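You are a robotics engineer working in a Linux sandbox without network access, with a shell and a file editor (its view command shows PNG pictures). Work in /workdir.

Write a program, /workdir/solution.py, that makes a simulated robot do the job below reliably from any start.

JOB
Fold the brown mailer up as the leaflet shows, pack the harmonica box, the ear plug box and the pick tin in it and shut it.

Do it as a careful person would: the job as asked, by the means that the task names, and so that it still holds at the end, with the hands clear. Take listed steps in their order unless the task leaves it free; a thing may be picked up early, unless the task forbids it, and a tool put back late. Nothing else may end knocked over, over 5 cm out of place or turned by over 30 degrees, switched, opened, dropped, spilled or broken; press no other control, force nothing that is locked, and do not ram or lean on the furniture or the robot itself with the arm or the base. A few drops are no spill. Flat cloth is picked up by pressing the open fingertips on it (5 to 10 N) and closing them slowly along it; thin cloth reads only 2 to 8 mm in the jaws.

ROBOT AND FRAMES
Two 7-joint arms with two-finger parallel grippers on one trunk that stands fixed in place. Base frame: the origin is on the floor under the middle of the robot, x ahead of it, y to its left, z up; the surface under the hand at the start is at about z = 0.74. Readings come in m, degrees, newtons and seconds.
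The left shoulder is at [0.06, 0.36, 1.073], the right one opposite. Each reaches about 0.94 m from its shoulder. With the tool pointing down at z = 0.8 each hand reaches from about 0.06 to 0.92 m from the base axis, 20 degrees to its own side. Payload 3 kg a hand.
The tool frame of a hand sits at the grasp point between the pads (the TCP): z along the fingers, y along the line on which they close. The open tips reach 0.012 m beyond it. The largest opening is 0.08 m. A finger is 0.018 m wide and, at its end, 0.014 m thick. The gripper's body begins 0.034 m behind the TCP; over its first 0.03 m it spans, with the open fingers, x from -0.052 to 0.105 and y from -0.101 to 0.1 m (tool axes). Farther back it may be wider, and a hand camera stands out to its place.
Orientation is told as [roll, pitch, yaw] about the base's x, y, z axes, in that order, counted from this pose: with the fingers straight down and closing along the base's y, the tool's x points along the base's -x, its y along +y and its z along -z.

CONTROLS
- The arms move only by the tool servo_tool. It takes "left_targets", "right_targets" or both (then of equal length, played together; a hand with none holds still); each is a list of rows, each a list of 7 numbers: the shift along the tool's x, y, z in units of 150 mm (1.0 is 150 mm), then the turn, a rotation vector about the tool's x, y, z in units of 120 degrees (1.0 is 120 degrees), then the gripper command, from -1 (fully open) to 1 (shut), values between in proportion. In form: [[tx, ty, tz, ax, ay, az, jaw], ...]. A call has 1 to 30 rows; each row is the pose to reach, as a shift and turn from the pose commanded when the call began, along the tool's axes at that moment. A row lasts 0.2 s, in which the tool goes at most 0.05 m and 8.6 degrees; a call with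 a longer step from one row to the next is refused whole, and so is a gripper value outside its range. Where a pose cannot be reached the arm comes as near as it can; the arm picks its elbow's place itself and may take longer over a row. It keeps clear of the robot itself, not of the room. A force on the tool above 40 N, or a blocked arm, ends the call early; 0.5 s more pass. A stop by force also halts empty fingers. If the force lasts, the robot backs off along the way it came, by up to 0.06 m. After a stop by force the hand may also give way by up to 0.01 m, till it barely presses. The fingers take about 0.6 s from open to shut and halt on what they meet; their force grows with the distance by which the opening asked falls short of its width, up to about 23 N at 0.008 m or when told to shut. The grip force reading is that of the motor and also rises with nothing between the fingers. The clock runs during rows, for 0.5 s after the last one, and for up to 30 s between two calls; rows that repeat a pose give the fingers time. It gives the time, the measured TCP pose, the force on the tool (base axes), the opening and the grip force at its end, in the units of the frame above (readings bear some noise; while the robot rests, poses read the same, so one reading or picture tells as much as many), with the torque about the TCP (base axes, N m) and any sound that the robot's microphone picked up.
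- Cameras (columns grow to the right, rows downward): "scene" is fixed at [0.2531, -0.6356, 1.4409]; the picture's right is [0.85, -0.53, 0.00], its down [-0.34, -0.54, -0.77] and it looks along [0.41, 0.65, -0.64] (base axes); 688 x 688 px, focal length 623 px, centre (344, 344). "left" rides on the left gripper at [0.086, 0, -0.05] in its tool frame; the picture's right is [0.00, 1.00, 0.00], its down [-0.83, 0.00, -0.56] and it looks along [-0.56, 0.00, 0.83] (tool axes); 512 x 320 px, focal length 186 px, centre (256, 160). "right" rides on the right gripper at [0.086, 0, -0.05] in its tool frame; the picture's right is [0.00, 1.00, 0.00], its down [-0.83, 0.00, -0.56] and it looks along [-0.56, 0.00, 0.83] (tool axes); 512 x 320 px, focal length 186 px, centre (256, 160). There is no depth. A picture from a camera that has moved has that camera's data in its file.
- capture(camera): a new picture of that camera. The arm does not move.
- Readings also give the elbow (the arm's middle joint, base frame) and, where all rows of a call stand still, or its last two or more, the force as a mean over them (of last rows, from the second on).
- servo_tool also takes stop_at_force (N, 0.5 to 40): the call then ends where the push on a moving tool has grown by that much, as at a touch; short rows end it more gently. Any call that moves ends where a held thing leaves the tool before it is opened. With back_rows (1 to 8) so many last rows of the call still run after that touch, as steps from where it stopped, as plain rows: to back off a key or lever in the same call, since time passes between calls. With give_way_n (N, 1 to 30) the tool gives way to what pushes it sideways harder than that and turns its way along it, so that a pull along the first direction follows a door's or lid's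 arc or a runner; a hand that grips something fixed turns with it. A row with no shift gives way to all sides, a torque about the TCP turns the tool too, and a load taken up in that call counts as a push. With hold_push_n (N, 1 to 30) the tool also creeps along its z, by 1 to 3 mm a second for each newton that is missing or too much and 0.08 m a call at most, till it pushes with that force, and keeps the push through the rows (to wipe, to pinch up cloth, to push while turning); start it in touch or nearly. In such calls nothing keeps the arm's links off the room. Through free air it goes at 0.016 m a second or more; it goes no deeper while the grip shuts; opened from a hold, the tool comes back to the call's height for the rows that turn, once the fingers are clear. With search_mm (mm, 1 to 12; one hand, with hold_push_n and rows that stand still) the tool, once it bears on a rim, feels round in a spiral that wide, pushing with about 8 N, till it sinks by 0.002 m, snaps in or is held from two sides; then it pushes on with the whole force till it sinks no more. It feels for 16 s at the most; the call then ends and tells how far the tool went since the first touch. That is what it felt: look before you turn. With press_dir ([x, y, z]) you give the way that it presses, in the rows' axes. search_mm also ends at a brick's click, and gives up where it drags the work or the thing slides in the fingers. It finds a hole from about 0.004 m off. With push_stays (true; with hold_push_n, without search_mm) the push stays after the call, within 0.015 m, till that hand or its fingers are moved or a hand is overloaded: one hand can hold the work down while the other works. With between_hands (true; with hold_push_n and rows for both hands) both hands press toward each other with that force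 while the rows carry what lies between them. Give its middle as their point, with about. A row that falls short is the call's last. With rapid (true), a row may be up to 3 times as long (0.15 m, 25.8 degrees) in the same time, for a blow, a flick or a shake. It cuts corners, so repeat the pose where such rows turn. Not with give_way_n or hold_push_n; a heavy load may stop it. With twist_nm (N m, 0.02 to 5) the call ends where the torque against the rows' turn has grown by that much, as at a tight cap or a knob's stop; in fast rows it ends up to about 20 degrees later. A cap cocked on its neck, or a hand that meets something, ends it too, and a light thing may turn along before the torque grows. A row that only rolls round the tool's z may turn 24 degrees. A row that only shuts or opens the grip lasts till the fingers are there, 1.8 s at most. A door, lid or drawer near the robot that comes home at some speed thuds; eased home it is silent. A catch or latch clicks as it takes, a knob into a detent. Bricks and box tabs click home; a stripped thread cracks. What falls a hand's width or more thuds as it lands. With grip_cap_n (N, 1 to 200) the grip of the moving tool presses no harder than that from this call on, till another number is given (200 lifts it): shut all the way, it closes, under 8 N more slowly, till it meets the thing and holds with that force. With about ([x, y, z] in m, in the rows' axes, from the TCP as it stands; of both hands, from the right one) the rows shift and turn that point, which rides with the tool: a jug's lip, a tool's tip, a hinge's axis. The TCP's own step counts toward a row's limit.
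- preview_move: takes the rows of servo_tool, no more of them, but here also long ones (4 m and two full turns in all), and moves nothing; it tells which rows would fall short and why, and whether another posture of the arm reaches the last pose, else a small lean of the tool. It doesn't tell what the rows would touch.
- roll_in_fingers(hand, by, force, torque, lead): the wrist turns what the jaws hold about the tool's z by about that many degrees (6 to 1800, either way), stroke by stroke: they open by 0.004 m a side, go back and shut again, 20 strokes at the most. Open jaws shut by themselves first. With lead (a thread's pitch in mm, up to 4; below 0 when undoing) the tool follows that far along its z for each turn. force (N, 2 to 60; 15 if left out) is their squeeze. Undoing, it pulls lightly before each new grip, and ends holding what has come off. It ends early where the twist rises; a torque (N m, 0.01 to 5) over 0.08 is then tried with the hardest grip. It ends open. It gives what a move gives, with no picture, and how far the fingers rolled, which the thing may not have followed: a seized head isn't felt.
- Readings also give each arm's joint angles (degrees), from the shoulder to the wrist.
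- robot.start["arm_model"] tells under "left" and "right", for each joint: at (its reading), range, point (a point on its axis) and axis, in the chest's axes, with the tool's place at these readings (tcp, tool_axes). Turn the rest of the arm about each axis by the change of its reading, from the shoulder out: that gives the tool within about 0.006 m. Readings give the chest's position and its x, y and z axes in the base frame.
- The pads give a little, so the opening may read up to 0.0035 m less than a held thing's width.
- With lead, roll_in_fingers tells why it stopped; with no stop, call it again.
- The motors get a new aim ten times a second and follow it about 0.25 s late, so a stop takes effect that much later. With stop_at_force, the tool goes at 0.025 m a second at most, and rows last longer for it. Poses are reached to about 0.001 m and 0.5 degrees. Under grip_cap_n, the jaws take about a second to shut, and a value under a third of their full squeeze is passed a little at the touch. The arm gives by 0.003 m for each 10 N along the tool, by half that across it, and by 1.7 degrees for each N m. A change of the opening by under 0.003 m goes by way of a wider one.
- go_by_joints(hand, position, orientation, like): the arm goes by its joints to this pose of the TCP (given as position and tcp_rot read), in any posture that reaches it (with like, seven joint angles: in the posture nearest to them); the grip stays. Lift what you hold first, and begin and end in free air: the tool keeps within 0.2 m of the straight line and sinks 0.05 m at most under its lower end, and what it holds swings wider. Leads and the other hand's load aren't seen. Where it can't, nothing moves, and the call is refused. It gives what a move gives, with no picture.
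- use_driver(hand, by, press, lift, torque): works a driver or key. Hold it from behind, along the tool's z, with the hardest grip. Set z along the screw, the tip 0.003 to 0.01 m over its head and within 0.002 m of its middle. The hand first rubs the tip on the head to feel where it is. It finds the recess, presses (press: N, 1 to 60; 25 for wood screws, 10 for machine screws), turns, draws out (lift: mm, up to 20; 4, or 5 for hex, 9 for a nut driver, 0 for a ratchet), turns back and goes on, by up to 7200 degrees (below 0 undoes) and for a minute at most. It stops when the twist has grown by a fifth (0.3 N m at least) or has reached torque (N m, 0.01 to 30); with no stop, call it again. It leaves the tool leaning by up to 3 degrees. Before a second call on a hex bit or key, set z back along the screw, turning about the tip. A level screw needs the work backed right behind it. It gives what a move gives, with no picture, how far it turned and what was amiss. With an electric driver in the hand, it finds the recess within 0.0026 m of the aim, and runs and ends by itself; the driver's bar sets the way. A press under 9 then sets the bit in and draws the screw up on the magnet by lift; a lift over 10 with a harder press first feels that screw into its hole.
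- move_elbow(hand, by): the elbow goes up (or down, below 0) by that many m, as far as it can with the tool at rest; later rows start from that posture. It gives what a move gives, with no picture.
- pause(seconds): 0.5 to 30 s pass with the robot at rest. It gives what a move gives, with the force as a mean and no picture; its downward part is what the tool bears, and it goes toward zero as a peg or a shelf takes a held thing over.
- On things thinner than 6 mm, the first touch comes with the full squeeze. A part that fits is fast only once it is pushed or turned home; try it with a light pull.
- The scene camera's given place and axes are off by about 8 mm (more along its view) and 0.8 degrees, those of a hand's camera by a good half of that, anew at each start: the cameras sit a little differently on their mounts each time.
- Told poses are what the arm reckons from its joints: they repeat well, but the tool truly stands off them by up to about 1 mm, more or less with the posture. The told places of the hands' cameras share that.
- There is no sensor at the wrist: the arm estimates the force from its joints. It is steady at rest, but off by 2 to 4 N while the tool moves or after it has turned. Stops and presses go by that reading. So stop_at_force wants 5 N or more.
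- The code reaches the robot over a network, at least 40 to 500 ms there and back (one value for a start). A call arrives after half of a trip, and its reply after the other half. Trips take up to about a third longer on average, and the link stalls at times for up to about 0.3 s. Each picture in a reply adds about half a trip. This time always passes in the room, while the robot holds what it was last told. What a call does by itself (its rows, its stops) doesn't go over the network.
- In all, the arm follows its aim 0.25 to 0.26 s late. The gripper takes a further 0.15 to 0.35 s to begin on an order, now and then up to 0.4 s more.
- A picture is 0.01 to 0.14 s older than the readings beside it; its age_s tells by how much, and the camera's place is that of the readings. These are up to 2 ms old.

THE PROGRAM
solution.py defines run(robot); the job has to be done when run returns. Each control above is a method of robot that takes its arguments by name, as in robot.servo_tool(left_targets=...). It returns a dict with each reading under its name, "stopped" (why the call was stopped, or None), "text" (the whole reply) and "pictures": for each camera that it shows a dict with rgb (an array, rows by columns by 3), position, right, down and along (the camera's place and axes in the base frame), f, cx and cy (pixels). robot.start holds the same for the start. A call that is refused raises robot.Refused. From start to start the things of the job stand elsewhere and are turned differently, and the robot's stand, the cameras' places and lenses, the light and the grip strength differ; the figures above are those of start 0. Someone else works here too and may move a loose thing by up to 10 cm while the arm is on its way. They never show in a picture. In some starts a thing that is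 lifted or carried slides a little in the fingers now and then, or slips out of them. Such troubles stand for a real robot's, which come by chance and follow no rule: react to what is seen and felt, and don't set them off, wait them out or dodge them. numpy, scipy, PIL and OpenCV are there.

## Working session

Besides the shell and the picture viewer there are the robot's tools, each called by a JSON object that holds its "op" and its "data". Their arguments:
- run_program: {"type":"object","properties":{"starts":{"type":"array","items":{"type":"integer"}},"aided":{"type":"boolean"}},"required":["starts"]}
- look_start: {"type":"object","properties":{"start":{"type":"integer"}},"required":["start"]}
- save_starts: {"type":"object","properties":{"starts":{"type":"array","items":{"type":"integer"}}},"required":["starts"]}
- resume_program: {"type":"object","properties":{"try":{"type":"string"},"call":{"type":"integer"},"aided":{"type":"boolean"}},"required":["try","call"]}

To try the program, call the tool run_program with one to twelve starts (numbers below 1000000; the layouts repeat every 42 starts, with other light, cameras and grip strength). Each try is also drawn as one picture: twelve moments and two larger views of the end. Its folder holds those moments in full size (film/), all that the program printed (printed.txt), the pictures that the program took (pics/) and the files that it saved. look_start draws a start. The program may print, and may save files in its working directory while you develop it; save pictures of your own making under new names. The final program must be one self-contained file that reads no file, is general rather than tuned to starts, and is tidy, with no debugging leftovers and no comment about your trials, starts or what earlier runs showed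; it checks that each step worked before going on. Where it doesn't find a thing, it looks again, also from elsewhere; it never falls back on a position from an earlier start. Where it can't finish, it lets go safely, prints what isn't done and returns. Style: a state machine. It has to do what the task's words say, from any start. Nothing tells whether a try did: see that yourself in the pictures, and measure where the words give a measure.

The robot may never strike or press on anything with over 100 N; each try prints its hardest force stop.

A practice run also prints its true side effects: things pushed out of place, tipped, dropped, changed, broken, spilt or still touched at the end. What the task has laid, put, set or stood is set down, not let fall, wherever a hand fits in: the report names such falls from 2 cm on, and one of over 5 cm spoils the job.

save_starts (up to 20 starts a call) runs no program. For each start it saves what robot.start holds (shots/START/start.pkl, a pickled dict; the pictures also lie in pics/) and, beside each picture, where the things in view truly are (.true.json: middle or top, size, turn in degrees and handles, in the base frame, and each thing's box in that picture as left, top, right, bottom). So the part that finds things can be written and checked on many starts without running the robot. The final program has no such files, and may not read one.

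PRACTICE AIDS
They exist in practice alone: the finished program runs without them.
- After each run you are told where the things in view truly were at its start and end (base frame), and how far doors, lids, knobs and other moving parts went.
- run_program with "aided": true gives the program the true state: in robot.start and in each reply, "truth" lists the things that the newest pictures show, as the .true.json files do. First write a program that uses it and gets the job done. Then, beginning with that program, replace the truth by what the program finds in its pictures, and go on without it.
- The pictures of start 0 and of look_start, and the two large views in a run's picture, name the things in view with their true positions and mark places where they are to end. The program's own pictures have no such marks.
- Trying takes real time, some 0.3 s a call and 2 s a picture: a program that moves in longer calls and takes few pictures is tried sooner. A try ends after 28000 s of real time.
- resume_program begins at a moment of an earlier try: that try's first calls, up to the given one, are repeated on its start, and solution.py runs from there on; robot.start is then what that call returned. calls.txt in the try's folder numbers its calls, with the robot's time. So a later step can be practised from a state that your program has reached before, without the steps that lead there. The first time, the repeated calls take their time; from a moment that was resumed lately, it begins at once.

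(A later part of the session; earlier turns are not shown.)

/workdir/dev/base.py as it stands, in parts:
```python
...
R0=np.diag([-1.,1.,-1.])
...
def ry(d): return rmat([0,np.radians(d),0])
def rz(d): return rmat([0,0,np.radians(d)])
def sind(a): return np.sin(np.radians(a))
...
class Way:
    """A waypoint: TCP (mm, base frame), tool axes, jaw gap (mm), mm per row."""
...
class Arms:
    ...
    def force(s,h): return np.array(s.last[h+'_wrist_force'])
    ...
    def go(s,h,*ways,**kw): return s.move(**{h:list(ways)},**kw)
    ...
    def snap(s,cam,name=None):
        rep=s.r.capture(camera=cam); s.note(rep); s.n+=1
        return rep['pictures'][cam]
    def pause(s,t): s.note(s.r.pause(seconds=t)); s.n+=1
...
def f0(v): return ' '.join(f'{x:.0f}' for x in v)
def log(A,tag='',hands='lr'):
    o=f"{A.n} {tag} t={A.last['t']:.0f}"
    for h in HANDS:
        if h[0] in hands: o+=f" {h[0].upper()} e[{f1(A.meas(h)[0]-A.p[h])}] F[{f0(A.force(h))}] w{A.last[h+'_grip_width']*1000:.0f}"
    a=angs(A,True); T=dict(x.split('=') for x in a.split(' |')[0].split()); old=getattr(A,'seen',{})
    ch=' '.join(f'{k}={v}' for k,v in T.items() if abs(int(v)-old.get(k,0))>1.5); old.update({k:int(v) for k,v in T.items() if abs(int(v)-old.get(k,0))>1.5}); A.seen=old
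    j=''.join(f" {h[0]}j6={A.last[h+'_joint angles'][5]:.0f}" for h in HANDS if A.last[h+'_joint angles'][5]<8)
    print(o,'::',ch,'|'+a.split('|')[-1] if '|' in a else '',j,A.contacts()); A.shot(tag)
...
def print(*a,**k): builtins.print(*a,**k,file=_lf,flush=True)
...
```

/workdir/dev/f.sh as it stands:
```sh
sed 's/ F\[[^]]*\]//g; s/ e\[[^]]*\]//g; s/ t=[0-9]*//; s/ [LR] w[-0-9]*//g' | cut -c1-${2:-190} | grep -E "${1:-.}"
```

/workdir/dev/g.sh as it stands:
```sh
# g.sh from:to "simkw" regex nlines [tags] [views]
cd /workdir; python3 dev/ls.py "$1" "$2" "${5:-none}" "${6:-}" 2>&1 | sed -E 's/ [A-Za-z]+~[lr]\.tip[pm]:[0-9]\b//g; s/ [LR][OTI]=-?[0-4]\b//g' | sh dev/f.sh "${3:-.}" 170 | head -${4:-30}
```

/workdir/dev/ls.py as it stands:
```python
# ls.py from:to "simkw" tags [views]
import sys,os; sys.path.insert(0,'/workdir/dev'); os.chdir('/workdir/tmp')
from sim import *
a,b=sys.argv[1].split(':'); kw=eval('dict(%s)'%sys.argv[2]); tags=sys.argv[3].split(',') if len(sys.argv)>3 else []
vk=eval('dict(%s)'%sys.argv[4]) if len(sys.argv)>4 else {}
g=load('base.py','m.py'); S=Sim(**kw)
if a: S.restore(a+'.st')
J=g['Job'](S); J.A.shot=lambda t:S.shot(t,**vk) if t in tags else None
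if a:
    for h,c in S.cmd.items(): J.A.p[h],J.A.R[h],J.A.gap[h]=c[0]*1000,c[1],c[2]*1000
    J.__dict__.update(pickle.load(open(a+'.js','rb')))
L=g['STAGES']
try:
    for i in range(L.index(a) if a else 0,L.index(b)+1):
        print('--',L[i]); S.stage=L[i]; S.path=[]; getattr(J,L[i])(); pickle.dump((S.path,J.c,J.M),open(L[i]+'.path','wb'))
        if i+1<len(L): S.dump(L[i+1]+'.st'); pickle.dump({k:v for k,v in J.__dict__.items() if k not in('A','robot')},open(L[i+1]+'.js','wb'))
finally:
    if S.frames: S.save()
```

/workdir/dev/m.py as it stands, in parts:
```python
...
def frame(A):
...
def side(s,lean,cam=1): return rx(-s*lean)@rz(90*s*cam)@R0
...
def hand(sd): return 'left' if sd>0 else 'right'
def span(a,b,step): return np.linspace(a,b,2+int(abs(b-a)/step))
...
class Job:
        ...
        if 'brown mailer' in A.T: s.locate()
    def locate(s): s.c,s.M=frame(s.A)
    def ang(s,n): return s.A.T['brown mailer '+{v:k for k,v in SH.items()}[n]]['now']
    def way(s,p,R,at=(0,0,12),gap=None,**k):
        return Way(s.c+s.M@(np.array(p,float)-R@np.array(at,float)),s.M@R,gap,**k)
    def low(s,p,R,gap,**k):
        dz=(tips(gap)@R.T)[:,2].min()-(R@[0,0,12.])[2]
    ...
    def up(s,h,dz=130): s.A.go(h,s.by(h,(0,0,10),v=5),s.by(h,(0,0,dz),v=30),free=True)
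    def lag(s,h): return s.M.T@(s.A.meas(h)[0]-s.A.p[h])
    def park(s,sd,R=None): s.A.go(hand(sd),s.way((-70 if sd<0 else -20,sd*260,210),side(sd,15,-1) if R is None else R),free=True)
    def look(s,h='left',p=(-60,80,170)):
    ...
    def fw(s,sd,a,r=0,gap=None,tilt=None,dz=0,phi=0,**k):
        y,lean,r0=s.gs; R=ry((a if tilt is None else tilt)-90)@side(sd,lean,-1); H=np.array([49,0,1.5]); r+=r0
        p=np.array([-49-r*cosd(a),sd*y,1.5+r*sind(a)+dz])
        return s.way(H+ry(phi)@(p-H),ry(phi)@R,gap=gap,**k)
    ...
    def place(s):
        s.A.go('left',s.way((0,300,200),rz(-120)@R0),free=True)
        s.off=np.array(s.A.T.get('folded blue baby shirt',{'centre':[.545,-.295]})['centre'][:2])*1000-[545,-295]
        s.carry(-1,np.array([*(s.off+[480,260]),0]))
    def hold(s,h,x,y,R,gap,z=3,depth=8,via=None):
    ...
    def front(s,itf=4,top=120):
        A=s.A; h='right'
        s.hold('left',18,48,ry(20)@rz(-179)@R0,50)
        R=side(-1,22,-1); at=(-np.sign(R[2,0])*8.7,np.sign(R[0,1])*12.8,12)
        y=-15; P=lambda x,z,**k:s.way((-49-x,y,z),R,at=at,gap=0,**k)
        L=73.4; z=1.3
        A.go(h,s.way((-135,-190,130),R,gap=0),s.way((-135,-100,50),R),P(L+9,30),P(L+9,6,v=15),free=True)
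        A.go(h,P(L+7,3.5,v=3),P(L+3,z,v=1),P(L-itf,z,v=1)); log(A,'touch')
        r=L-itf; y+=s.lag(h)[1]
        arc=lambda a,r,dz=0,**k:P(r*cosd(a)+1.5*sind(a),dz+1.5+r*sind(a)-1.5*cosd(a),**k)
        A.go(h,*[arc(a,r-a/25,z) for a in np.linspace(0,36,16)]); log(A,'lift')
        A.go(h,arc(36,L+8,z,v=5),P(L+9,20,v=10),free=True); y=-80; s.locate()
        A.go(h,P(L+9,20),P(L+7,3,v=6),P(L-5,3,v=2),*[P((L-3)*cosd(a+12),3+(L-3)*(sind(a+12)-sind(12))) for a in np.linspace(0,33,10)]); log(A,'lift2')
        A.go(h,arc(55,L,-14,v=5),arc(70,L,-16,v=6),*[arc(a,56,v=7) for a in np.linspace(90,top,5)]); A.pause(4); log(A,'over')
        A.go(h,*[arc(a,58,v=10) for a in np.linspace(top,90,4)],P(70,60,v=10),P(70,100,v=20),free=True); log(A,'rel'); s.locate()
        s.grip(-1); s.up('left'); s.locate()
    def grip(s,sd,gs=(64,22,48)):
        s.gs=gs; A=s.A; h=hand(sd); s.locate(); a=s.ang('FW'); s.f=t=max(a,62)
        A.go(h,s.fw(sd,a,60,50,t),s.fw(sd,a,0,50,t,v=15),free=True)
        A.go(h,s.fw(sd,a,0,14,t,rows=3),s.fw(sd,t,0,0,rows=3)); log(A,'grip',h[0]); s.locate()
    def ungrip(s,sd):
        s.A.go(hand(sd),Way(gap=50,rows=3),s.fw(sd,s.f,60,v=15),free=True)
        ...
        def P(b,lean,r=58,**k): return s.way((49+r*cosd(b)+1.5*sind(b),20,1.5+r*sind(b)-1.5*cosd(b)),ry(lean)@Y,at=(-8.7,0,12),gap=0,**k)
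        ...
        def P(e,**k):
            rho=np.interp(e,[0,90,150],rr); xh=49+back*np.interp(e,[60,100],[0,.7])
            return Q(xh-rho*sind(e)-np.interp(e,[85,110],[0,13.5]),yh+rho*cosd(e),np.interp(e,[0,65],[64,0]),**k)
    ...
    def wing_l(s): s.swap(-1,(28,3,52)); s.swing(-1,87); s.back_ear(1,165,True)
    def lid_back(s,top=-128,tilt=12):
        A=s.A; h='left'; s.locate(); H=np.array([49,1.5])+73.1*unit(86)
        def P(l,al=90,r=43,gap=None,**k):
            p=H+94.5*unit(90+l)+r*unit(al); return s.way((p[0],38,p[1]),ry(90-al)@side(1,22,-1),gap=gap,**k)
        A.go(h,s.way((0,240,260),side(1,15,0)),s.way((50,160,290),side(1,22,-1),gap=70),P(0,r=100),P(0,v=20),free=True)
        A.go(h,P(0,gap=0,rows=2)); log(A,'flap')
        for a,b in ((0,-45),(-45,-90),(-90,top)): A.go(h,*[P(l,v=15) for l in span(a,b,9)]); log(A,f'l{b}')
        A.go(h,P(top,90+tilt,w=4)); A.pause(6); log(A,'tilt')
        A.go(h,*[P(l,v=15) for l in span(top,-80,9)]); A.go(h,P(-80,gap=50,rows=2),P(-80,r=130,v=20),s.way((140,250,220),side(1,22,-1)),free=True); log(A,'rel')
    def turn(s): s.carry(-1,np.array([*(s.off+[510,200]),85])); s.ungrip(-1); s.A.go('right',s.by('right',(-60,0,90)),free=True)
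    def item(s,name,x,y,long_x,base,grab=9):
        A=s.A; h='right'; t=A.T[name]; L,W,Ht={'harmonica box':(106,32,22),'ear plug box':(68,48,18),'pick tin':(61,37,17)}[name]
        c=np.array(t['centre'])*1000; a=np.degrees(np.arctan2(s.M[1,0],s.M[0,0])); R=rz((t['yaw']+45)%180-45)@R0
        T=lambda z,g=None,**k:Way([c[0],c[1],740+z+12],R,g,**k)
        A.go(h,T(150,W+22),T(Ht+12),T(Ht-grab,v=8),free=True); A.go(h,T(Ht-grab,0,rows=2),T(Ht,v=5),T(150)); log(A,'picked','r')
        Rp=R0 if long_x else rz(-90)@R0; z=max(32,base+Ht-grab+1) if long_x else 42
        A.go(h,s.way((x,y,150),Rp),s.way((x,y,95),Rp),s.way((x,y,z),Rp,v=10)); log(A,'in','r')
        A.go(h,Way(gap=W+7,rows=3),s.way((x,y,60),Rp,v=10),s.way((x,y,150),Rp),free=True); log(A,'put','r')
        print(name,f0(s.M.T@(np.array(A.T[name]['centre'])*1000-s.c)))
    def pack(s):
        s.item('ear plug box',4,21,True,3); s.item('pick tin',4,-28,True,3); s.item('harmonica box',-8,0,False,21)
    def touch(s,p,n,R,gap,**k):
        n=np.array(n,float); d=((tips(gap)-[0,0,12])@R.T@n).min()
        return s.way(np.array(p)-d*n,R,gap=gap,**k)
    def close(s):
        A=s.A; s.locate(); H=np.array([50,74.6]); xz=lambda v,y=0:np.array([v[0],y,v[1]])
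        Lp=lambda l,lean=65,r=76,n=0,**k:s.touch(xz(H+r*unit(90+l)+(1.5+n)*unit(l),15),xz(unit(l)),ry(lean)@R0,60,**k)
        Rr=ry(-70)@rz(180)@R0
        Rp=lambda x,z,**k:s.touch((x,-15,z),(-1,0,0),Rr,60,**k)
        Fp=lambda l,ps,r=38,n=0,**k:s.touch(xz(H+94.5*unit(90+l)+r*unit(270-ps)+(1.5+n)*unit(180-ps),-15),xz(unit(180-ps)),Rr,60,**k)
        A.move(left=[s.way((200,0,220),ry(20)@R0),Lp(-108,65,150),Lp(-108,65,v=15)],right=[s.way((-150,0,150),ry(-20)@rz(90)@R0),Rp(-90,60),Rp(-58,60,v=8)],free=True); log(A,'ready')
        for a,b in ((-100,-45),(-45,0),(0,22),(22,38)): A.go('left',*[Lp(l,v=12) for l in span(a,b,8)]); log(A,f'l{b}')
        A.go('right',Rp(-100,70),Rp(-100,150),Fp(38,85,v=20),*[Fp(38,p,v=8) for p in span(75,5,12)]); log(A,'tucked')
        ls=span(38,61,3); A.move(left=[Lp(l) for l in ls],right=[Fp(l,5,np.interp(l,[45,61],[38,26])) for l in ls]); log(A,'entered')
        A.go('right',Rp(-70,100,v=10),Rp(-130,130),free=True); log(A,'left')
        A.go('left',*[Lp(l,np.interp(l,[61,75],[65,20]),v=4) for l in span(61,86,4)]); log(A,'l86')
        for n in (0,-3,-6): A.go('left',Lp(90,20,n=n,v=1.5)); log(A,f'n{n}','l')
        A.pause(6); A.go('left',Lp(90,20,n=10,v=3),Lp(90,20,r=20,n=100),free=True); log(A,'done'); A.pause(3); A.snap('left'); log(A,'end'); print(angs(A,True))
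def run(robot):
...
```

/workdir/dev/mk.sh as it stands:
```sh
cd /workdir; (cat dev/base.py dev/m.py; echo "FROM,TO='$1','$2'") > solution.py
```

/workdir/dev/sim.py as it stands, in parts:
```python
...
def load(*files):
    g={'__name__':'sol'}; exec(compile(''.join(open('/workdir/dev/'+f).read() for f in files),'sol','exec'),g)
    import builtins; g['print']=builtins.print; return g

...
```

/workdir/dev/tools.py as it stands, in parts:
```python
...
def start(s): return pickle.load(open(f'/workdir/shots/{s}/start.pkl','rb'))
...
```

View /workdir/v/a.png

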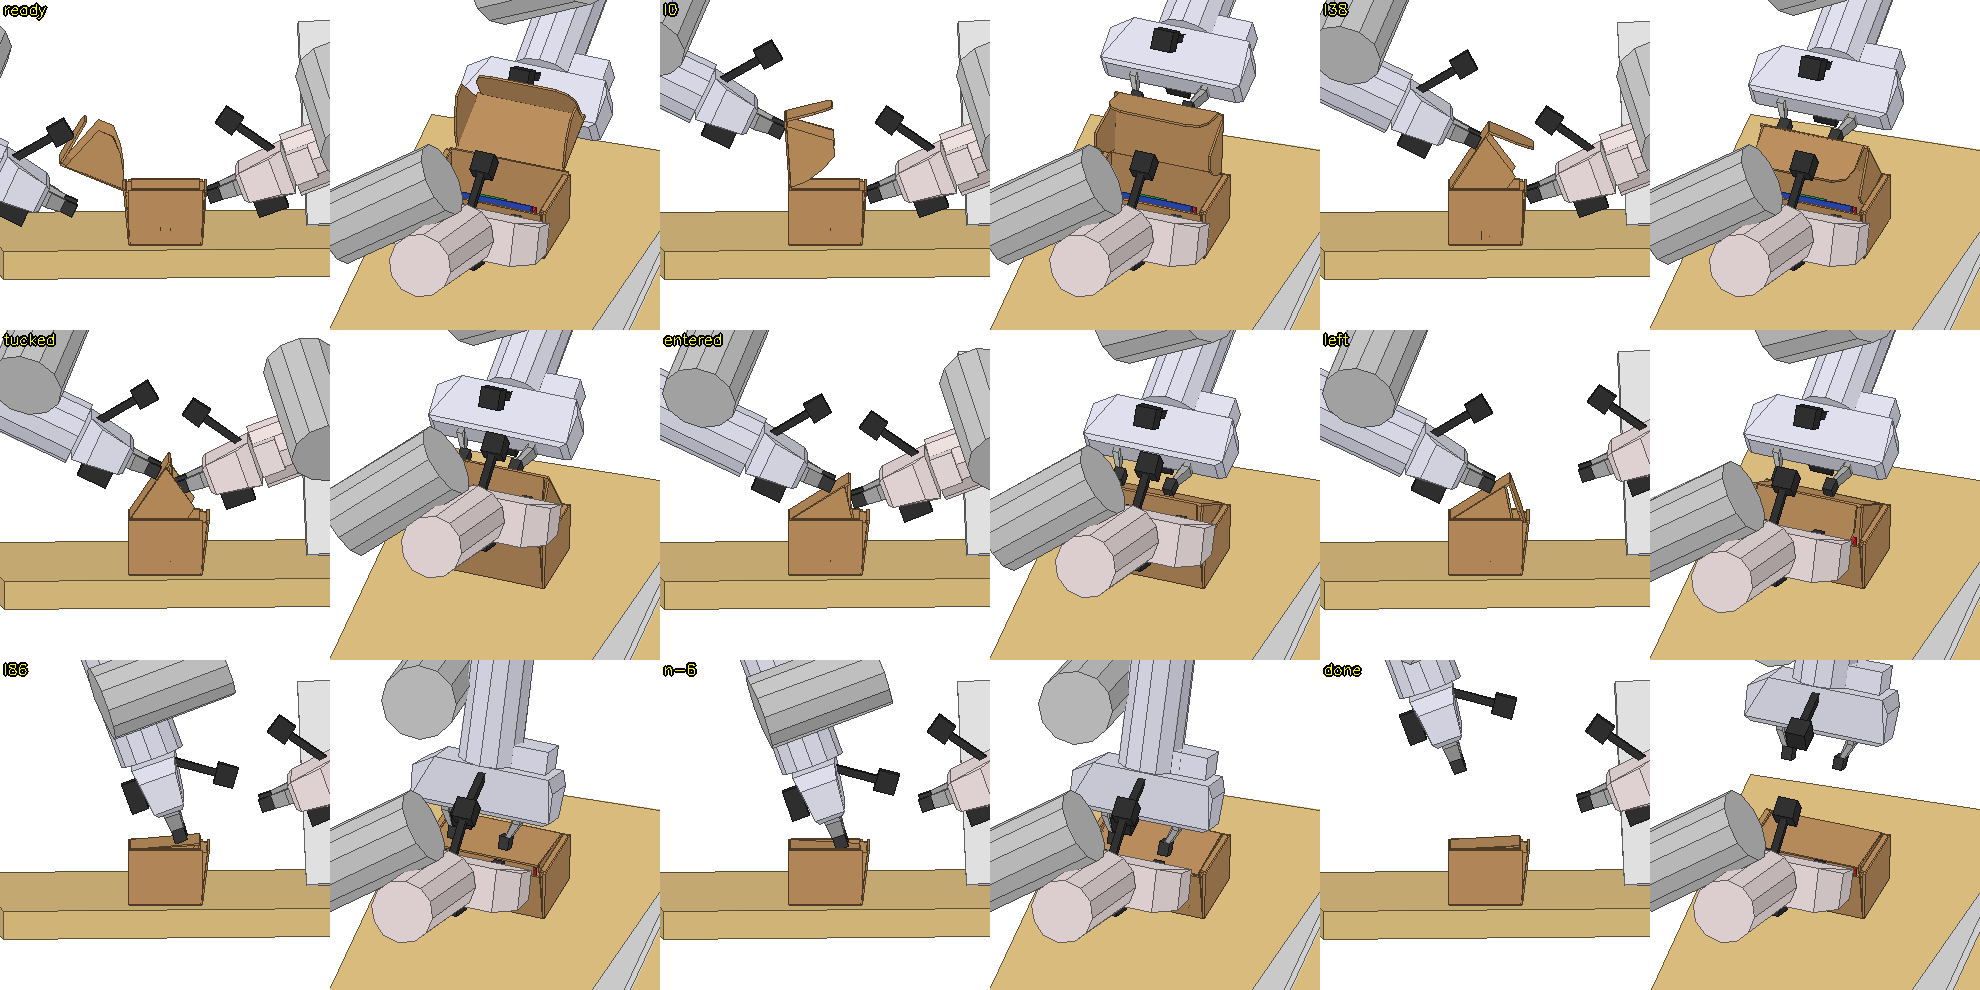

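```bash
cd /workdir; python3 - <<'E'
s=open('dev/m.py').read()
s=s.replace("    def locate(s): s.c,s.M=frame(s.A)","""    def locate(s):
        A=s.A; T={}
        for c in ('right','left','scene'):
            A.snap(c); T.update({t['name']:t for t in A.last['truth']})
        A.last['truth']=list(T.values()); s.c,s.M=frame(A); log(A,'loc','')""")
s=s.replace("def lid_back(s,top=-128,tilt=12):","def lid_back(s,top=-120):")
s=s.replace("        A.go(h,P(top,90+tilt,w=4)); A.pause(6); log(A,'tilt')\n","        A.pause(6); log(A,'tilt')\n")
s=s.replace("ry(90-al)@side(1,22,-1),gap=gap","ry(90-al)@side(1,30,-1),gap=gap")
s=s.replace("Lp(-108,65,150),Lp(-108,65,v=15)","Lp(-97,75,160),Lp(-97,75,86,v=15)")
s=s.replace("A.go('left',*[Lp(l,v=12) for l in span(a,b,8)]); log(A,f'l{b}')","A.go('left',*[Lp(l,np.interp(l,[-40,30],[75,65]),np.interp(l,[-70,-30],[86,76]),v=12) for l in span(a,b,8)]); log(A,f'l{b}'); s.peek()")
s=s.replace("((-100,-45),(-45,0),(0,22),(22,38))","((-97,-45),(-45,0),(0,22),(22,38))")
s=s.replace("    def ang(s,n)","    def peek(s): k=s.c,s.M; s.locate(); s.c,s.M=k\n    def ang(s,n)")
s=s.replace("log(A,'tucked')","log(A,'tucked'); s.peek()").replace("log(A,'left')","log(A,'left'); s.peek()").replace("A.snap('left'); log(A,'end')","s.peek()").replace("log(A,f'n{n}','l')","log(A,f'n{n}','l'); s.peek()")
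s=s.replace("A.go(h,T(150,W+22),T(Ht+12)","A.go(h,T(150,W+22),free=True); s.peek(); c=np.array(A.T[name]['centre'])*1000; A.go(h,T(Ht+12)")
s=s.replace("log(A,'put','r')","s.peek()")
s=s.replace("R=rz((t['yaw']+45)%180-45)@R0","yw=(t['yaw']+45)%180-45\n        if L<70 and yw>45: yw-=90; W=L\n        R=rz(yw)@R0")
s=s.replace("Rp=R0 if long_x else rz(-90)@R0;","Rp=R0 if long_x and W<L else rz(-90)@R0;").replace("T(150,W+22)","T(150,min(80,W+22))")
open('dev/m.py','w').write(s)
E
sh dev/g.sh :close "start=29" '~[a-z]|[a-z]~|NEAR|--|NOTE|RES|^[a-zF]|done' 80 | cut -c1-150
```

```text
-- look0
FW=-0 BW=0 LID=0 TF=-0 LFE=-0 LBE=0 RFE=-0 RBE=-0 LW=0 RW=-0 | 538 136 742 y3 t0
-- front
18 loc :: FW=12 | 537 136 741 y3 t0  NEAR-wrist/pilot:-21
19 lift2 :: FW=41 | 539 136 741 y4 t0  ear~r.cam:11
21 over :: FW=118 | 538 136 741 y4 t0  FW~r.rootm:3
37 loc ::  | 538 135 741 y4 t0  NEAR-body/body:-19
-- place
-- back1
-- back2
54 under :: BW=46 LID=3 | 479 263 743 y0 t1  TF~l.rootp:3 LW~l.body:1
58 loc :: BW=44 | 478 261 743 y-0 t2  TF~l.rootp:2
60 hold :: FW=60 | 478 261 744 y-1 t1  TF~l.rootp:1
64 b60 :: BW=56 | 477 261 747 y-1 t3  TF~l.rootp:1
65 b90 :: BW=82 LID=8 | 475 261 746 y0 t3  RFE~RO:2 TF~l.rootp:2
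66 b142 :: BW=134 | 472 261 742 y1 t0  RFE~RO:2 TF~l.rootp:3
68 rel :: BW=64 LID=-0 | 470 262 742 y2 t0  TF~l.rootp:1
-- back3
74 b135 :: BW=134 | 468 262 741 y3 t0  LID~l.blk:1
76 over :: FW=58 BW=153 LID=2 LBE=-12 RBE=-11 | 465 262 741 y4 t0  LBE~base:141 RBE~base:141 LBE~LO:24 RBE~RO:28
77 rel :: FW=60 BW=82 LID=0 LBE=-1 RBE=-1 | 463 262 742 y5 t0  LBE~base:141 RBE~base:141 LBE~LO:24 RBE~RO:28 LID~l.blk:1
-- ears_r
83 grip :: FW=62 | 463 262 742 y5 t0  left~UNREACH:66
93 ear60 :: BW=72 RFE=80 | 464 262 741 y6 t0  RFE~r.rootm:2 RW~r.body:0
94 ear100 :: BW=67 RFE=124 | 463 262 741 y5 t0  RW~r.body:0
97 rel :: RFE=85 | 463 261 741 y5 t0  RW~r.body:0
103 e60 :: BW=91 RBE=58 | 464 263 741 y6 t0  LW~l.body:1 LID~l.body:1
104 e120 :: BW=75 RBE=117 | 463 265 741 y6 t0  LW~l.body:0
-- ears_l
123 ear60 :: BW=72 LFE=80 | 463 263 741 y5 t0  LFE~l.rootp:3 LW~l.body:0
124 ear100 :: BW=68 LFE=124 | 463 263 741 y5 t0  LW~l.body:0
125 ear120 :: LFE=145 | 462 264 741 y5 t0  LW~l.body:0
127 rel :: BW=72 LFE=85 | 462 264 741 y5 t0  LW~l.body:0
133 e60 :: BW=91 LBE=58 | 463 263 741 y5 t0  LID~r.body:1 RW~r.body:1
134 e120 :: BW=78 LBE=118 | 463 261 741 y5 t0  RW~r.body:0
-- nudge
142 pushed :: BW=90 TF=3 | 462 262 741 y5 t0  TF~l.rootp:1 RW~r.body:1
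143 rel :: BW=83 TF=1 | 462 263 741 y5 t0  TF~l.rootp:1 RW~r.body:1
-- wall_l
150 under :: LBE=80 RO=8 | 462 252 762 y6 t12  LI~l.rootm:2
151 lowered :: FW=87 BW=77 LO=9 LT=10 LI=11 | 462 261 741 y5 t0  LI~l.rootm:3
152 upright :: LFE=89 LBE=88 LO=85 LT=5 LI=5 | 462 262 741 y5 t0  LI~l.rootm:16
158 down :: LT=76 LI=88 | 463 263 741 y5 t0  LFE~LO:3 LBE~LT:22 NEAR-body/blk:-15
159 wedge :: BW=79 LI=105 | 462 265 745 y5 t2  LFE~LO:2 LBE~LT:7 LBE~LI:4 LFE~LI:9 NEAR-body/blk:-20
164 z23 :: LT=82 LI=98 | 464 262 741 y5 t0  LFE~LI:6 LBE~LT:7 LBE~LI:11 LT~l.body:6
165 z21 :: LT=86 LI=94 | 464 262 741 y5 t0  LFE~LI:5 LBE~LT:16 LBE~LI:6 LT~l.body:15
NOTE 166 ['heard: click']
166 z19.5 :: LT=90 LI=91 | 464 262 741 y5 t0  LFE~LI:5 LBE~LT:31 LBE~LI:5 LT~l.body:16
167 locked ::  | 464 263 741 y5 t0  LFE~LI:6 LBE~LT:31 LBE~LI:7 LT~l.body:16
-- wall_r
169 fw87 :: FW=87 LT=81 LI=97 | 462 263 741 y5 t0  LFE~LI:4 LBE~LT:27 LBE~LI:4 LT~l.body:12 NEAR-body/blk:-21
187 under ::  | 461 273 757 y5 t10  LBE~LT:5 LBE~LI:2 RI~r.rootp:2
188 lowered :: RBE=79 RO=9 RT=10 RI=10 | 462 266 741 y5 t0  LFE~LI:3 LBE~LT:5 RI~r.rootp:4
189 upright :: RFE=89 RBE=88 RO=86 RT=5 RI=5 | 462 263 741 y5 t0  LBE~LT:5 LBE~LI:2 RI~r.rootp:11
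195 down :: RBE=90 RT=85 RI=79 | 462 262 741 y5 t0  RFE~RO:4 LBE~LT:3 RBE~RT:14 NEAR-blk/body:-18
196 wedge :: RT=81 RI=100 | 463 261 744 y5 t2  LBE~LT:3 RBE~RT:6 RBE~RI:3 RFE~RI:4 NEAR-blk/body:-22
202 z21 ::  | 462 263 741 y5 t0  RFE~RI:5 RBE~RT:19 RBE~RI:5 RT~r.body:9
NOTE 203 ['heard: click']
203 z19.5 ::  | 462 263 741 y5 t0  RFE~RI:5 RBE~RT:11 RBE~RI:5 RT~r.body:10
204 locked ::  | 462 263 741 y5 t0  RFE~RI:5 RBE~RT:19 RBE~RI:5 RT~r.body:9
-- wing_r
206 fw87 :: RT=85 RI=94 | 463 262 744 y5 t3  RFE~RI:4 RBE~RT:10 RBE~RI:4 RT~r.body:6
212 e60 :: BW=90 LID=3 RW=49 | 464 263 742 y6 t1  RBE~RT:3 LID~l.body:3 LW~l.body:1
213 e120 :: BW=83 LID=-1 RW=117 | 465 263 741 y5 t0  LID~l.body:2 LW~l.body:1 RFE~RT:3
-- wing_l
222 grip ::  | 464 259 741 y5 t0  RBE~RT:2 NEAR-blk/blk:-21
227 fw87 ::  | 464 260 741 y5 t0  RBE~RT:2 LI~l.rootp:5
233 e60 :: BW=91 LW=51 RW=89 | 465 257 742 y4 t0  RBE~RT:3 LID~r.body:2
234 e120 :: BW=82 LW=112 | 465 255 741 y3 t0  LID~r.body:1
-- lid_back
246 l-120 :: LID=-114 TF=119 LW=82 | 463 258 741 y5 t0  LW~l.body:14
-- turn
-- pack
262 in :: FW=81 BW=80 LI=99 RT=82 RI=97 | 510 200 742 y85 t1  RBE~RT:7 BW~r.rootp:12 FW~r.rootm:4 LBE~LT:5 RFE~RT:3 LFE~LT:2
266 loc :: FW=79 BW=78 LT=78 LI=101 RT=79 RI=100 | 510 198 741 y85 t0  FW~r.rootm:8 LFE~LT:5 RFE~RT:6 BW~r.rootp:13 LBE~LT:8 RBE~RT:9
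ear plug box 1 21 12
273 in :: LID=-72 | 510 198 741 y85 t0  LFE~LT:3 RFE~RT:4 LBE~LT:5 RBE~RT:7 LID~r.body:1
277 loc :: LID=-67 | 511 199 741 y86 t0  LFE~LT:3 RFE~RT:4 LBE~LT:5 RBE~RT:7 BW~r.rootp:1 FW~r.body:0
pick tin 5 -28 11
harmonica box -9 0 32
```

```bash
cd /workdir; python3 - <<'E'
s=open('dev/m.py').read()
a=s.index("    def item(s"); b=s.index("    def pack(s)")
s=s[:a]+'''    def item(s,name,x,y,long_x,base,grab=9):
        A=s.A; h='right'; t=A.T[name]; L,W,Ht={'harmonica box':(106,32,22),'ear plug box':(68,48,18),'pick tin':(61,37,17)}[name]
        c=np.array(t['centre'])*1000; yw=(t['yaw']+45)%180-45; R=rz(yw)@R0
        T=lambda z,g=None,**k:Way([c[0],c[1],740+z+12],R,g,**k)
        if L<70 and c[0]-s.off[0]+102*abs(sind(yw))>700:
            R=rz(yw-90 if yw>45 else yw+90)@R0
            A.go(h,T(150,80),T(Ht+12),T(Ht-grab,v=8),free=True); A.go(h,T(Ht-grab,0,rows=2),T(Ht,v=5)); c=c+[-50,0,0]; R=R0
            A.go(h,T(Ht),T(Ht-grab,v=4),Way(gap=80,rows=2),T(100))
        A.go(h,T(150,W+22),free=True); s.peek(); c=np.array(A.T[name]['centre'])*1000
        A.go(h,T(Ht+12),T(Ht-grab,v=8),free=True); A.go(h,T(Ht-grab,0,rows=2),T(Ht,v=5),T(150)); A.pause(1); print(A.force(h)); log(A,'picked','r')
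        Rp=R0 if long_x else rz(-90)@R0; z=max(32,base+Ht-grab+1) if long_x else 42
        A.go(h,s.way((x,y,150),Rp),free=True); s.locate(); A.go(h,s.way((x,y,95),Rp),s.way((x,y,z),Rp,v=10)); log(A,'in','r')
        A.go(h,Way(gap=W+7,rows=3),s.way((x,y,60),Rp,v=10),s.way((x,y,150),Rp),free=True); s.peek()
        print(name,f0(s.M.T@(np.array(A.T[name]['centre'])*1000-s.c)))
'''+s[b:]
s=s.replace("P(L+9,20,v=10),free=True); y=-80","P(L+9,20,v=10),free=True); y=-70")
s=s.replace("s.way((-70 if sd<0 else -20,sd*260,210)","s.way((-70 if sd<0 else 10,sd*240,190)")
open('dev/m.py','w').write(s)
E
sh dev/g.sh :close "start=29" 'leaflet|ear~|UNRE|NEAR|NOTE|RES|^[a-zF]|done|Err' 80 | cut -c1-150; sh dev/mk.sh look0 close
```

```text
FW=-0 BW=0 LID=0 TF=-0 LFE=-0 LBE=0 RFE=-0 RBE=-0 LW=0 RW=-0 | 538 136 742 y3 t0
18 loc :: FW=12 | 537 136 741 y3 t0  NEAR-wrist/pilot:-21
19 lift2 :: FW=41 | 539 136 741 y4 t0  ear~r.cam:12
21 over :: FW=118 | 538 135 741 y4 t0  FW~r.rootm:4 NEAR-body/body:-13
22 rel :: FW=67 | 538 135 741 y4 t0  NEAR-body/body:-14
37 loc ::  | 538 135 741 y4 t0  NEAR-body/body:-19
83 grip :: FW=62 | 461 262 742 y5 t0  left~UNREACH:68
158 down :: LT=76 LI=88 | 461 263 741 y5 t0  LFE~LO:3 LBE~LO:3 LBE~LT:22 NEAR-wrist/l7:-13
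159 wedge :: LI=105 | 460 265 746 y5 t3  LFE~LO:3 LBE~LT:7 LBE~LI:4 LFE~LI:9 NEAR-wrist/l7:-18
162 pinch :: LT=75 LI=106 | 461 263 741 y5 t0  LBE~LT:5 NEAR-wrist/l7:-19 LBE~LI:4 LFE~LI:3
163 z26 :: LT=78 LI=103 | 461 263 741 y5 t0  LFE~LI:8 LBE~LT:5 LBE~LI:10 NEAR-wrist/l7:-20
164 z23 :: LT=83 LI=98 | 462 262 741 y5 t0  LFE~LI:6 LBE~LT:7 LBE~LI:11 NEAR-wrist/l7:-19
165 z21 :: LT=87 LI=94 | 462 262 741 y5 t0  LFE~LI:6 LBE~LT:16 LBE~LI:9 LT~l.body:11 NEAR-wrist/l7:-19
NOTE 166 ['heard: click']
166 z19.5 :: LT=90 LI=91 | 462 262 741 y5 t0  LFE~LI:5 LBE~LT:31 LBE~LI:5 LT~l.body:17 NEAR-wrist/l7:-18
167 locked ::  | 462 263 741 y5 t0  LFE~LI:6 LBE~LT:33 LBE~LI:7 LT~l.body:17 NEAR-wrist/l7:-19
169 fw87 :: FW=87 BW=80 LT=81 LI=98 | 460 263 741 y5 t0  LFE~LI:5 LBE~LT:28 LBE~LI:6 LT~l.body:12 NEAR-wrist/l7:-20
195 down :: RBE=90 RT=84 RI=80 | 461 262 741 y5 t0  RFE~RO:5 LBE~LT:3 RBE~RT:15 NEAR-blk/body:-17
196 wedge :: RT=81 RI=100 | 461 262 744 y5 t2  LBE~LT:3 RBE~RT:6 RBE~RI:3 RFE~RI:5 NEAR-blk/body:-21
NOTE 203 ['heard: click']
206 fw87 :: RT=85 RI=93 | 461 262 743 y5 t2  RFE~RI:4 RBE~RT:10 RBE~RI:4 RT~r.body:5 NEAR-blk/body:-22
222 grip ::  | 462 260 741 y5 t0  RBE~RT:3 NEAR-blk/blk:-21
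ear plug box 4 21 12
RESYNC right 0.0 -0.0 8.8 -0 -0 24 
NOTE 280 ['stopped in row 2 (right hand): force; commanded pose']
pick tin -240 -97 8
harmonica box -9 0 32
330 tucked :: FW=83 BW=85 LID=40 TF=135 LT=88 LI=91 | 510 192 741 y85 t0  base~ear:4 ear~harmonica:3
353 done ::  | 510 189 741 y84 t0  TF~base:3 base~ear:3 ear~harmonica:2
FW=83 BW=89 LID=88 TF=90 LFE=89 LBE=89 RFE=89 RBE=89 LO=90 LT=87 LI=92 RO=90 RT=85 RI=94 LW=90 RW=90 | 510 188 741 y84 t0
```

```bash
cd /workdir; sed -i 's/c=c+\[-50,0,0\]; R=R0$/c=c+[-60,10,0]; R=rz(90)@R0/; s/Way(gap=80,rows=2),T(100))$/Way(gap=80,rows=2),T(100)); R=R0/' dev/m.py; sed -i 's/free=True); y=-70/free=True); y=-80/' dev/m.py; cat dev/sweep.py; python3 - <<'E'
import pickle,numpy as np
np.set_printoptions(precision=0,suppress=True)
for n in ['front','place','back1','back2','back3','ears_r','ears_l','nudge','wall_l','wall_r','wing_r','wing_l','lid_back','turn','pack','close']:
    st=pickle.load(open(f'/workdir/tmp/{n}.st','rb')); print(n,round(st[2]),st[6])
import sys; sys.path.insert(0,'/workdir/dev'); import tools
print(tools.start(29)['arm_model']['left']['range'],tools.start(29)['arm_model']['right']['range'])
E
```

```text
# sweep.py hand stages "poses" "psis"
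import sys; sys.path.insert(0,'/workdir/dev')
from sim import *
h=sys.argv[1]; sd=1 if h=='left' else -1; names=sys.argv[2].split(','); mod=tools.start(29)['arm_model'][h]; rg=np.array(mod['range'])
P={n:pickle.load(open(f'/workdir/tmp/{n}.path','rb'))[0] for n in names}; c0=np.array([.48,.26,0])
for x,y,a in eval(sys.argv[3]):
    Q=rmat([0,0,np.radians(a)]); T=lambda p,R:(Q@(p-c0)+[x/1000,y/1000,0],Q@R)
    for psi in eval(sys.argv[4]):
        q=np.array(mod['at'],float); p,R=T(*P[names[0]][0][1][h]); t0,Ra,_,_=fk(mod,q); yaw=np.arctan2(*(R@R0)[[1,0],0]); yaw=(yaw+sd*1.2+np.pi)%(2*np.pi)-np.pi-sd*1.2
        for u in np.linspace(0,1,20): q,_=ik(mod,q,t0+(p-t0)*u,rmat([0,0,yaw*u])@R0)
        q=with_swivel(mod,q,p,rmat([0,0,yaw])@R0,sd,psi); q0=q.copy(); o=''; last=None
        for n in names:
            E=0; j6=99; mg=np.full(7,99.)
            for _,c,_ in P[n]:
                if last is not None and np.linalg.norm(c[h][0]-last[0])+.2*np.abs(c[h][1]-last[1]).max()<.012: continue
                last=c[h]; q,e=ik(mod,q,*T(*c[h])); E=max(E,e); j6=min(j6,q[5]); mg=np.minimum(mg,np.minimum(q-rg[:,0],rg[:,1]-q))
            o+=f' {n}:{j6:.0f}'+(f'/j{mg.argmin()+1}m{mg.min():.0f}' if mg.min()<15 else '')+(f'/E{E*1000:.0f}' if E>.002 else '')
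        print((x,y,a),psi,np.round(q0).astype(int).tolist() if len(sys.argv)>5 else '',o,f'psi{swivel(mod,q,sd):.0f}')
front 4 {'left': array([  6.,  28.,   9., 117.,   4.,  64.,  13.]), 'right': array([-48., -45.,  70., 139.,  45.,  68., -96.])}
place 41 {'left': array([ -21.,   28.,   41.,  117.,  -12.,   61., -149.]), 'right': array([ -74.,  -54.,  126.,  122.,  117.,   30., -133.])}
back1 46 {'left': array([ -39.,   -4.,   30.,  143.,    3.,   41., -128.]), 'right': array([ -70.,  -58.,  132.,  109.,  100.,   18., -102.])}
back2 66 {'left': array([ -51.,   23.,   31.,  115.,   -1.,   69., -195.]), 'right': array([ -70.,  -58.,  133.,  109.,  100.,   18., -102.])}
back3 96 {'left': array([-31.,  28.,   7., 111.,  51.,  73.,  42.]), 'right': array([ -89.,  -54.,  134.,  114.,   91.,   43., -107.])}
ears_r 117 {'left': array([ -36.,   15.,   21.,  120.,   -8.,   46., -127.]), 'right': array([ -89.,  -54.,  134.,  114.,   91.,   43., -107.])}
ears_l 154 {'left': array([  66.,   18.,  -58.,  158.,   86.,   35., -157.]), 'right': array([-99., -47., 128., 130., 127.,  94.,  34.])}
nudge 195 {'left': array([ 11.,  46., -53., 127.,  70., 115.,   4.]), 'right': array([ -63.,  -76.,  110.,  112.,  119.,   66., -101.])}
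wall_l 205 {'left': array([  88.,   35., -105.,  149.,   45.,   51.,  -48.]), 'right': array([ -63.,  -76.,  110.,  112.,  119.,   66., -101.])}
wall_r 239 {'left': array([101.,  17., -90., 157.,  38.,  29., -19.]), 'right': array([ -65.,  -75.,  110.,  110.,  117.,   68., -100.])}
wing_r 285 {'left': array([ 133.,  -13., -135.,  157.,   67.,   28., -152.]), 'right': array([-73., -75., 104.,  92.,  75.,  76.,  14.])}
wing_l 307 {'left': array([ 132.,  -13., -133.,  158.,   73.,   27., -159.]), 'right': array([-85., -44., 112., 134., 125.,  96.,  42.])}
lid_back 339 {'left': array([  75.,  -35., -116.,  137.,   31.,   75.,   41.]), 'right': array([-65., -89., 100.,  92.,  92.,  77., -73.])}
turn 358 {'left': array([  86.,  -37., -103.,  121.,  -18.,   57.,  -93.]), 'right': array([-65., -89., 100.,  92.,  92.,  77., -73.])}
pack 367 {'left': array([  86.,  -37., -103.,  121.,  -18.,   57.,  -93.]), 'right': array([ -77.,  -71.,   92.,   99.,   75.,   87., -170.])}
close 416 {'left': array([  86.,  -37., -103.,  121.,  -18.,   57.,  -93.]), 'right': array([-81., -75., 101.,  82.,  73.,  82.,  25.])}
[[-164.0, 164.0], [-99.0, 99.0], [-164.0, 164.0], [6.0, 174.0], [-164.0, 164.0], [-33.0, 179.0], [-209.0, 119.0]] [[-164.0, 164.0], [-99.0, 99.0], [-164.0, 164.0], [6.0, 174.0], [-164.0, 164.0], [-33.0, 179.0], [-209.0, 119.0]]
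```

```bash
cd /workdir; python3 - <<'E'
s=open('dev/m.py').read()
a=s.index("    def grip(s"); b=s.index("    def ungrip(s")
s=s[:a]+'''    def grip(s,sd,gs=(64,22,48),least=87):
        s.gs=gs; A=s.A; h=hand(sd); s.locate(); a=s.ang('FW'); s.f=t=max(min(a,87),least)
        w=s.fw(sd,a,0,50,t,v=15)
        A.go(h,Way(w.p-w.R[:,2]*60,w.R,50),w,free=True)
        A.go(h,s.fw(sd,a,0,22,t,rows=2),s.fw(sd,t,0,12,v=6,rows=3),s.fw(sd,t,0,0,rows=2)); log(A,'grip',h[0]); s.locate()
'''+s[b:]
s=s.replace("s.grip(-1); s.up('left')","s.grip(-1,least=62); s.up('left')").replace("s.off+[480,260]","s.off+[492,260]")
open('dev/m.py','w').write(s)
E
sh dev/g.sh :close "start=29" 'leaflet|ear~|UNRE|NOTE|RES|^[a-zF]|done|Err|grip|room' 80 | cut -c1-150; sh dev/mk.sh look0 close
```

```text
FW=-0 BW=0 LID=0 TF=-0 LFE=-0 LBE=0 RFE=-0 RBE=-0 LW=0 RW=-0 | 538 136 742 y3 t0
19 lift2 :: FW=41 | 539 136 741 y4 t0  ear~r.cam:11
30 grip ::  | 538 135 741 y4 t0 
83 grip :: FW=87 | 472 262 741 y5 t0  
113 grip ::  | 472 263 741 y6 t0  
NOTE 166 ['heard: click']
175 grip ::  | 471 264 741 y5 t0  LBE~LT:5
NOTE 201 ['heard: click']
220 grip :: RT=85 | 474 259 741 y5 t0  RBE~RT:3
ear plug box 4 21 12
pick tin 4 -28 12
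harmonica box -9 0 32
332 left :: BW=89 TF=100 | 510 196 741 y85 t0  base~ear:5 ear~harmonica:4
350 done :: TF=86 | 510 194 741 y85 t0  TF~base:3
FW=83 BW=90 LID=93 TF=86 LFE=89 LBE=89 RFE=89 RBE=89 LO=90 LT=87 LI=92 RO=90 RT=85 RI=94 LW=90 RW=90 | 510 193 741 y85 t0
```

{"op": "run_program", "data": {"starts": [29,10], "aided": true}}

```text
start 29: the program ran to its end; ended at 623 s after 358 calls; force stops 1, the hardest at 41 N; side effects: none; picture: runs/054_start29/film.png
truly, at the start (base frame, m): brown mailer middle [0.538, 0.136, 0.741], turned -87.0 degrees; harmonica box middle [0.624, -0.142, 0.751], turned 9.0 degrees; brown mailer inside top [0.542, 0.136, 0.743], turned -87.0 degrees; ear plug box middle [0.431, -0.061, 0.749], turned 89.0 degrees; pick tin middle [0.636, -0.048, 0.748], turned -119.0 degrees; brown mailer left outer wall middle [0.531, 0.261, 0.741], turned to -0.0 degrees (shut 90.0, open 0.0); brown mailer left wall top middle [0.529, 0.301, 0.741], turned to 0.0 degrees (shut 90.0, open 0.0); brown mailer left back ear middle [0.616, 0.247, 0.741], turned to 0.0 degrees (shut 90.0, open 0.0); brown mailer left inner wall middle [0.527, 0.339, 0.741], turned to 0.0 degrees (shut 90.0, open 0.0); folded blue baby shirt middle [0.545, -0.295, 0.77], turned -89.0 degrees; brown mailer left front ear middle [0.448, 0.238, 0.741], turned to -0.0 degrees (shut 90.0, open 0.0); brown mailer back wall middle [0.624, 0.141, 0.741], turned to -0.0 degrees (shut 90.0, open 0.0); brown mailer left lid wing middle [0.7, 0.249, 0.741], turned to 0.0 degrees (shut 90.0, open 0.0); folded grey baby shirt middle [0.553, -0.292, 0.75], turned -91.0 degrees; brown mailer front wall middle [0.453, 0.131, 0.741], turned to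 -0.0 degrees (shut 90.0, open 0.0); brown mailer lid middle [0.707, 0.145, 0.741], turned to -0.0 degrees (shut 90.0, open 0.0)
truly, at the end (base frame, m): brown mailer middle [0.506, 0.113, 0.741], turned -6.0 degrees; harmonica box middle [0.497, 0.105, 0.767], turned -5.0 degrees; brown mailer inside top [0.506, 0.117, 0.743], turned -6.0 degrees; ear plug box middle [0.442, -0.126, 0.749], turned 92.0 degrees; pick tin middle [0.535, 0.115, 0.751], turned 85.0 degrees; brown mailer tuck flap middle [0.507, 0.122, 0.918], turned to 70.6 degrees (shut 90.0, open 0.0); brown mailer front wall middle [0.501, 0.064, 0.778], turned to 88.9 degrees (shut 90.0, open 0.0); brown mailer lid middle [0.51, 0.157, 0.862], turned to 2.8 degrees (shut 90.0, open 0.0); brown mailer right lid wing middle [0.589, 0.123, 0.859], turned to 80.0 degrees (shut 90.0, open 0.0); brown mailer right wall top middle [0.59, 0.105, 0.814], turned to 94.8 degrees (shut 90.0, open 0.0); brown mailer left lid wing middle [0.428, 0.139, 0.859], turned to 84.6 degrees (shut 90.0, open 0.0); brown mailer left wall top middle [0.421, 0.121, 0.815], turned to 81.9 degrees (shut 90.0, open 0.0); brown mailer right inner wall middle [0.587, 0.105, 0.778], turned to 84.6 degrees (shut 90.0, open 0.0); brown mailer right outer wall middle [0.594, 0.104, 0.778], turned to 89.6 degrees (shut 90.0, open 0.0); brown mailer left front ear middle [0.418, 0.093, 0.777], turned to 89.4 degrees (shut 90.0, open 0.0); brown mailer back wall middle [0.51, 0.161, 0.778], turned to 91.0 degrees (shut 90.0, open 0.0)
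truly, parts that move: brown mailer left outer wall turns from 90 (shut) to 0 (open) degrees: -0 at the start, -2.2 to 90 on the way, 89.7 at the end; brown mailer left wall top turns from 90 (shut) to 0 (open) degrees: 0 at the start, -4.1 to 98.5 on the way, 81.9 at the end; brown mailer left back ear turns from 90 (shut) to 0 (open) degrees: 0 at the start, -74.5 to 149.7 on the way, 89.4 at the end; brown mailer left inner wall turns from 90 (shut) to 0 (open) degrees: 0 at the start, -4.1 to 112.3 on the way, 97.4 at the end; brown mailer left front ear turns from 90 (shut) to 0 (open) degrees: -0 at the start, -0 to 150.5 on the way, 89.4 at the end; brown mailer back wall turns from 90 (shut) to 0 (open) degrees: -0 at the start, -0 to 161.4 on the way, 91 at the end; brown mailer left lid wing turns from 90 (shut) to 0 (open) degrees: 0 at the start, -4.2 to 145 on the way, 84.6 at the end; brown mailer front wall turns from 90 (shut) to 0 (open) degrees: -0 at the start, -0 to 118.1 on the way, 88.9 at the end

start 10: the program ran to its end; ended at 599 s after 356 calls; force stops 0; side effects: none; picture: runs/054_start10/film.png
truly, at the start (base frame, m): brown mailer middle [0.551, 0.141, 0.741], turned -92.0 degrees; harmonica box middle [0.626, -0.137, 0.751], turned -153.0 degrees; brown mailer inside top [0.555, 0.14, 0.743], turned -92.0 degrees; ear plug box middle [0.429, -0.114, 0.749], turned 112.0 degrees; pick tin middle [0.623, -0.046, 0.748], turned -23.0 degrees; mailer leaflet middle [0.799, -0.225, 0.873], turned -90.0 degrees; folded blue baby shirt middle [0.545, -0.295, 0.77], turned -89.0 degrees; folded grey baby shirt middle [0.553, -0.292, 0.75], turned -91.0 degrees; brown mailer right inner wall middle [0.544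, -0.063, 0.741], turned to 0.0 degrees (shut 90.0, open 0.0); brown mailer right wall top middle [0.545, -0.024, 0.741], turned to 0.0 degrees (shut 90.0, open 0.0); brown mailer left front ear middle [0.47, 0.25, 0.741], turned to -0.0 degrees (shut 90.0, open 0.0); brown mailer front wall middle [0.466, 0.143, 0.741], turned to -0.0 degrees (shut 90.0, open 0.0); brown mailer left outer wall middle [0.555, 0.266, 0.741], turned to -0.0 degrees (shut 90.0, open 0.0); brown mailer right back ear middle [0.631, 0.031, 0.741], turned to 0.0 degrees (shut 90.0, open 0.0); brown mailer left wall top middle [0.556, 0.305, 0.741], turned to 0.0 degrees (shut 90.0, open 0.0); brown mailer right lid wing middle [0.715, 0.031, 0.741], turned to 0.0 degrees (shut 90.0, open 0.0)
truly, at the end (base frame, m): brown mailer middle [0.502, 0.114, 0.741], turned -6.0 degrees; harmonica box middle [0.502, 0.107, 0.772], turned 174.0 degrees; brown mailer inside top [0.502, 0.118, 0.743], turned -6.0 degrees; ear plug box middle [0.481, 0.121, 0.752], turned 84.0 degrees; pick tin middle [0.531, 0.116, 0.751], turned 85.0 degrees; brown mailer tuck flap middle [0.503, 0.122, 0.917], turned to 70.8 degrees (shut 90.0, open 0.0); brown mailer front wall middle [0.497, 0.064, 0.778], turned to 88.0 degrees (shut 90.0, open 0.0); brown mailer lid middle [0.506, 0.158, 0.862], turned to 3.7 degrees (shut 90.0, open 0.0); brown mailer right lid wing middle [0.584, 0.123, 0.858], turned to 82.5 degrees (shut 90.0, open 0.0); brown mailer right wall top middle [0.587, 0.105, 0.814], turned to 94.0 degrees (shut 90.0, open 0.0); brown mailer left lid wing middle [0.425, 0.14, 0.858], turned to 85.3 degrees (shut 90.0, open 0.0); brown mailer right inner wall middle [0.583, 0.106, 0.778], turned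 to 85.4 degrees (shut 90.0, open 0.0); brown mailer left wall top middle [0.417, 0.123, 0.815], turned to 85.1 degrees (shut 90.0, open 0.0); brown mailer right outer wall middle [0.59, 0.105, 0.778], turned to 89.6 degrees (shut 90.0, open 0.0); brown mailer left front ear middle [0.414, 0.095, 0.777], turned to 89.4 degrees (shut 90.0, open 0.0); brown mailer back wall middle [0.507, 0.162, 0.778], turned to 91.0 degrees (shut 90.0, open 0.0)
truly, parts that move: brown mailer right inner wall turns from 90 (shut) to 0 (open) degrees: 0 at the start, -1.6 to 110.4 on the way, 85.4 at the end; brown mailer right wall top turns from 90 (shut) to 0 (open) degrees: 0 at the start, -1.7 to 98.7 on the way, 94 at the end; brown mailer left front ear turns from 90 (shut) to 0 (open) degrees: -0 at the start, -0 to 149 on the way, 89.4 at the end; brown mailer front wall turns from 90 (shut) to 0 (open) degrees: -0 at the start, -0 to 118 on the way, 88 at the end; brown mailer left outer wall turns from 90 (shut) to 0 (open) degrees: -0 at the start, -3.5 to 90.2 on the way, 89.6 at the end; brown mailer right back ear turns from 90 (shut) to 0 (open) degrees: 0 at the start, -69.3 to 145 on the way, 89.4 at the end; brown mailer left wall top turns from 90 (shut) to 0 (open) degrees: 0 at the start, -3.2 to 99.7 on the way, 85.1 at the end; brown mailer right lid wing turns from 90 (shut) to 0 (open) degrees: 0 at the start, -4.2 to 141.6 on the way, 82.5 at the end
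```

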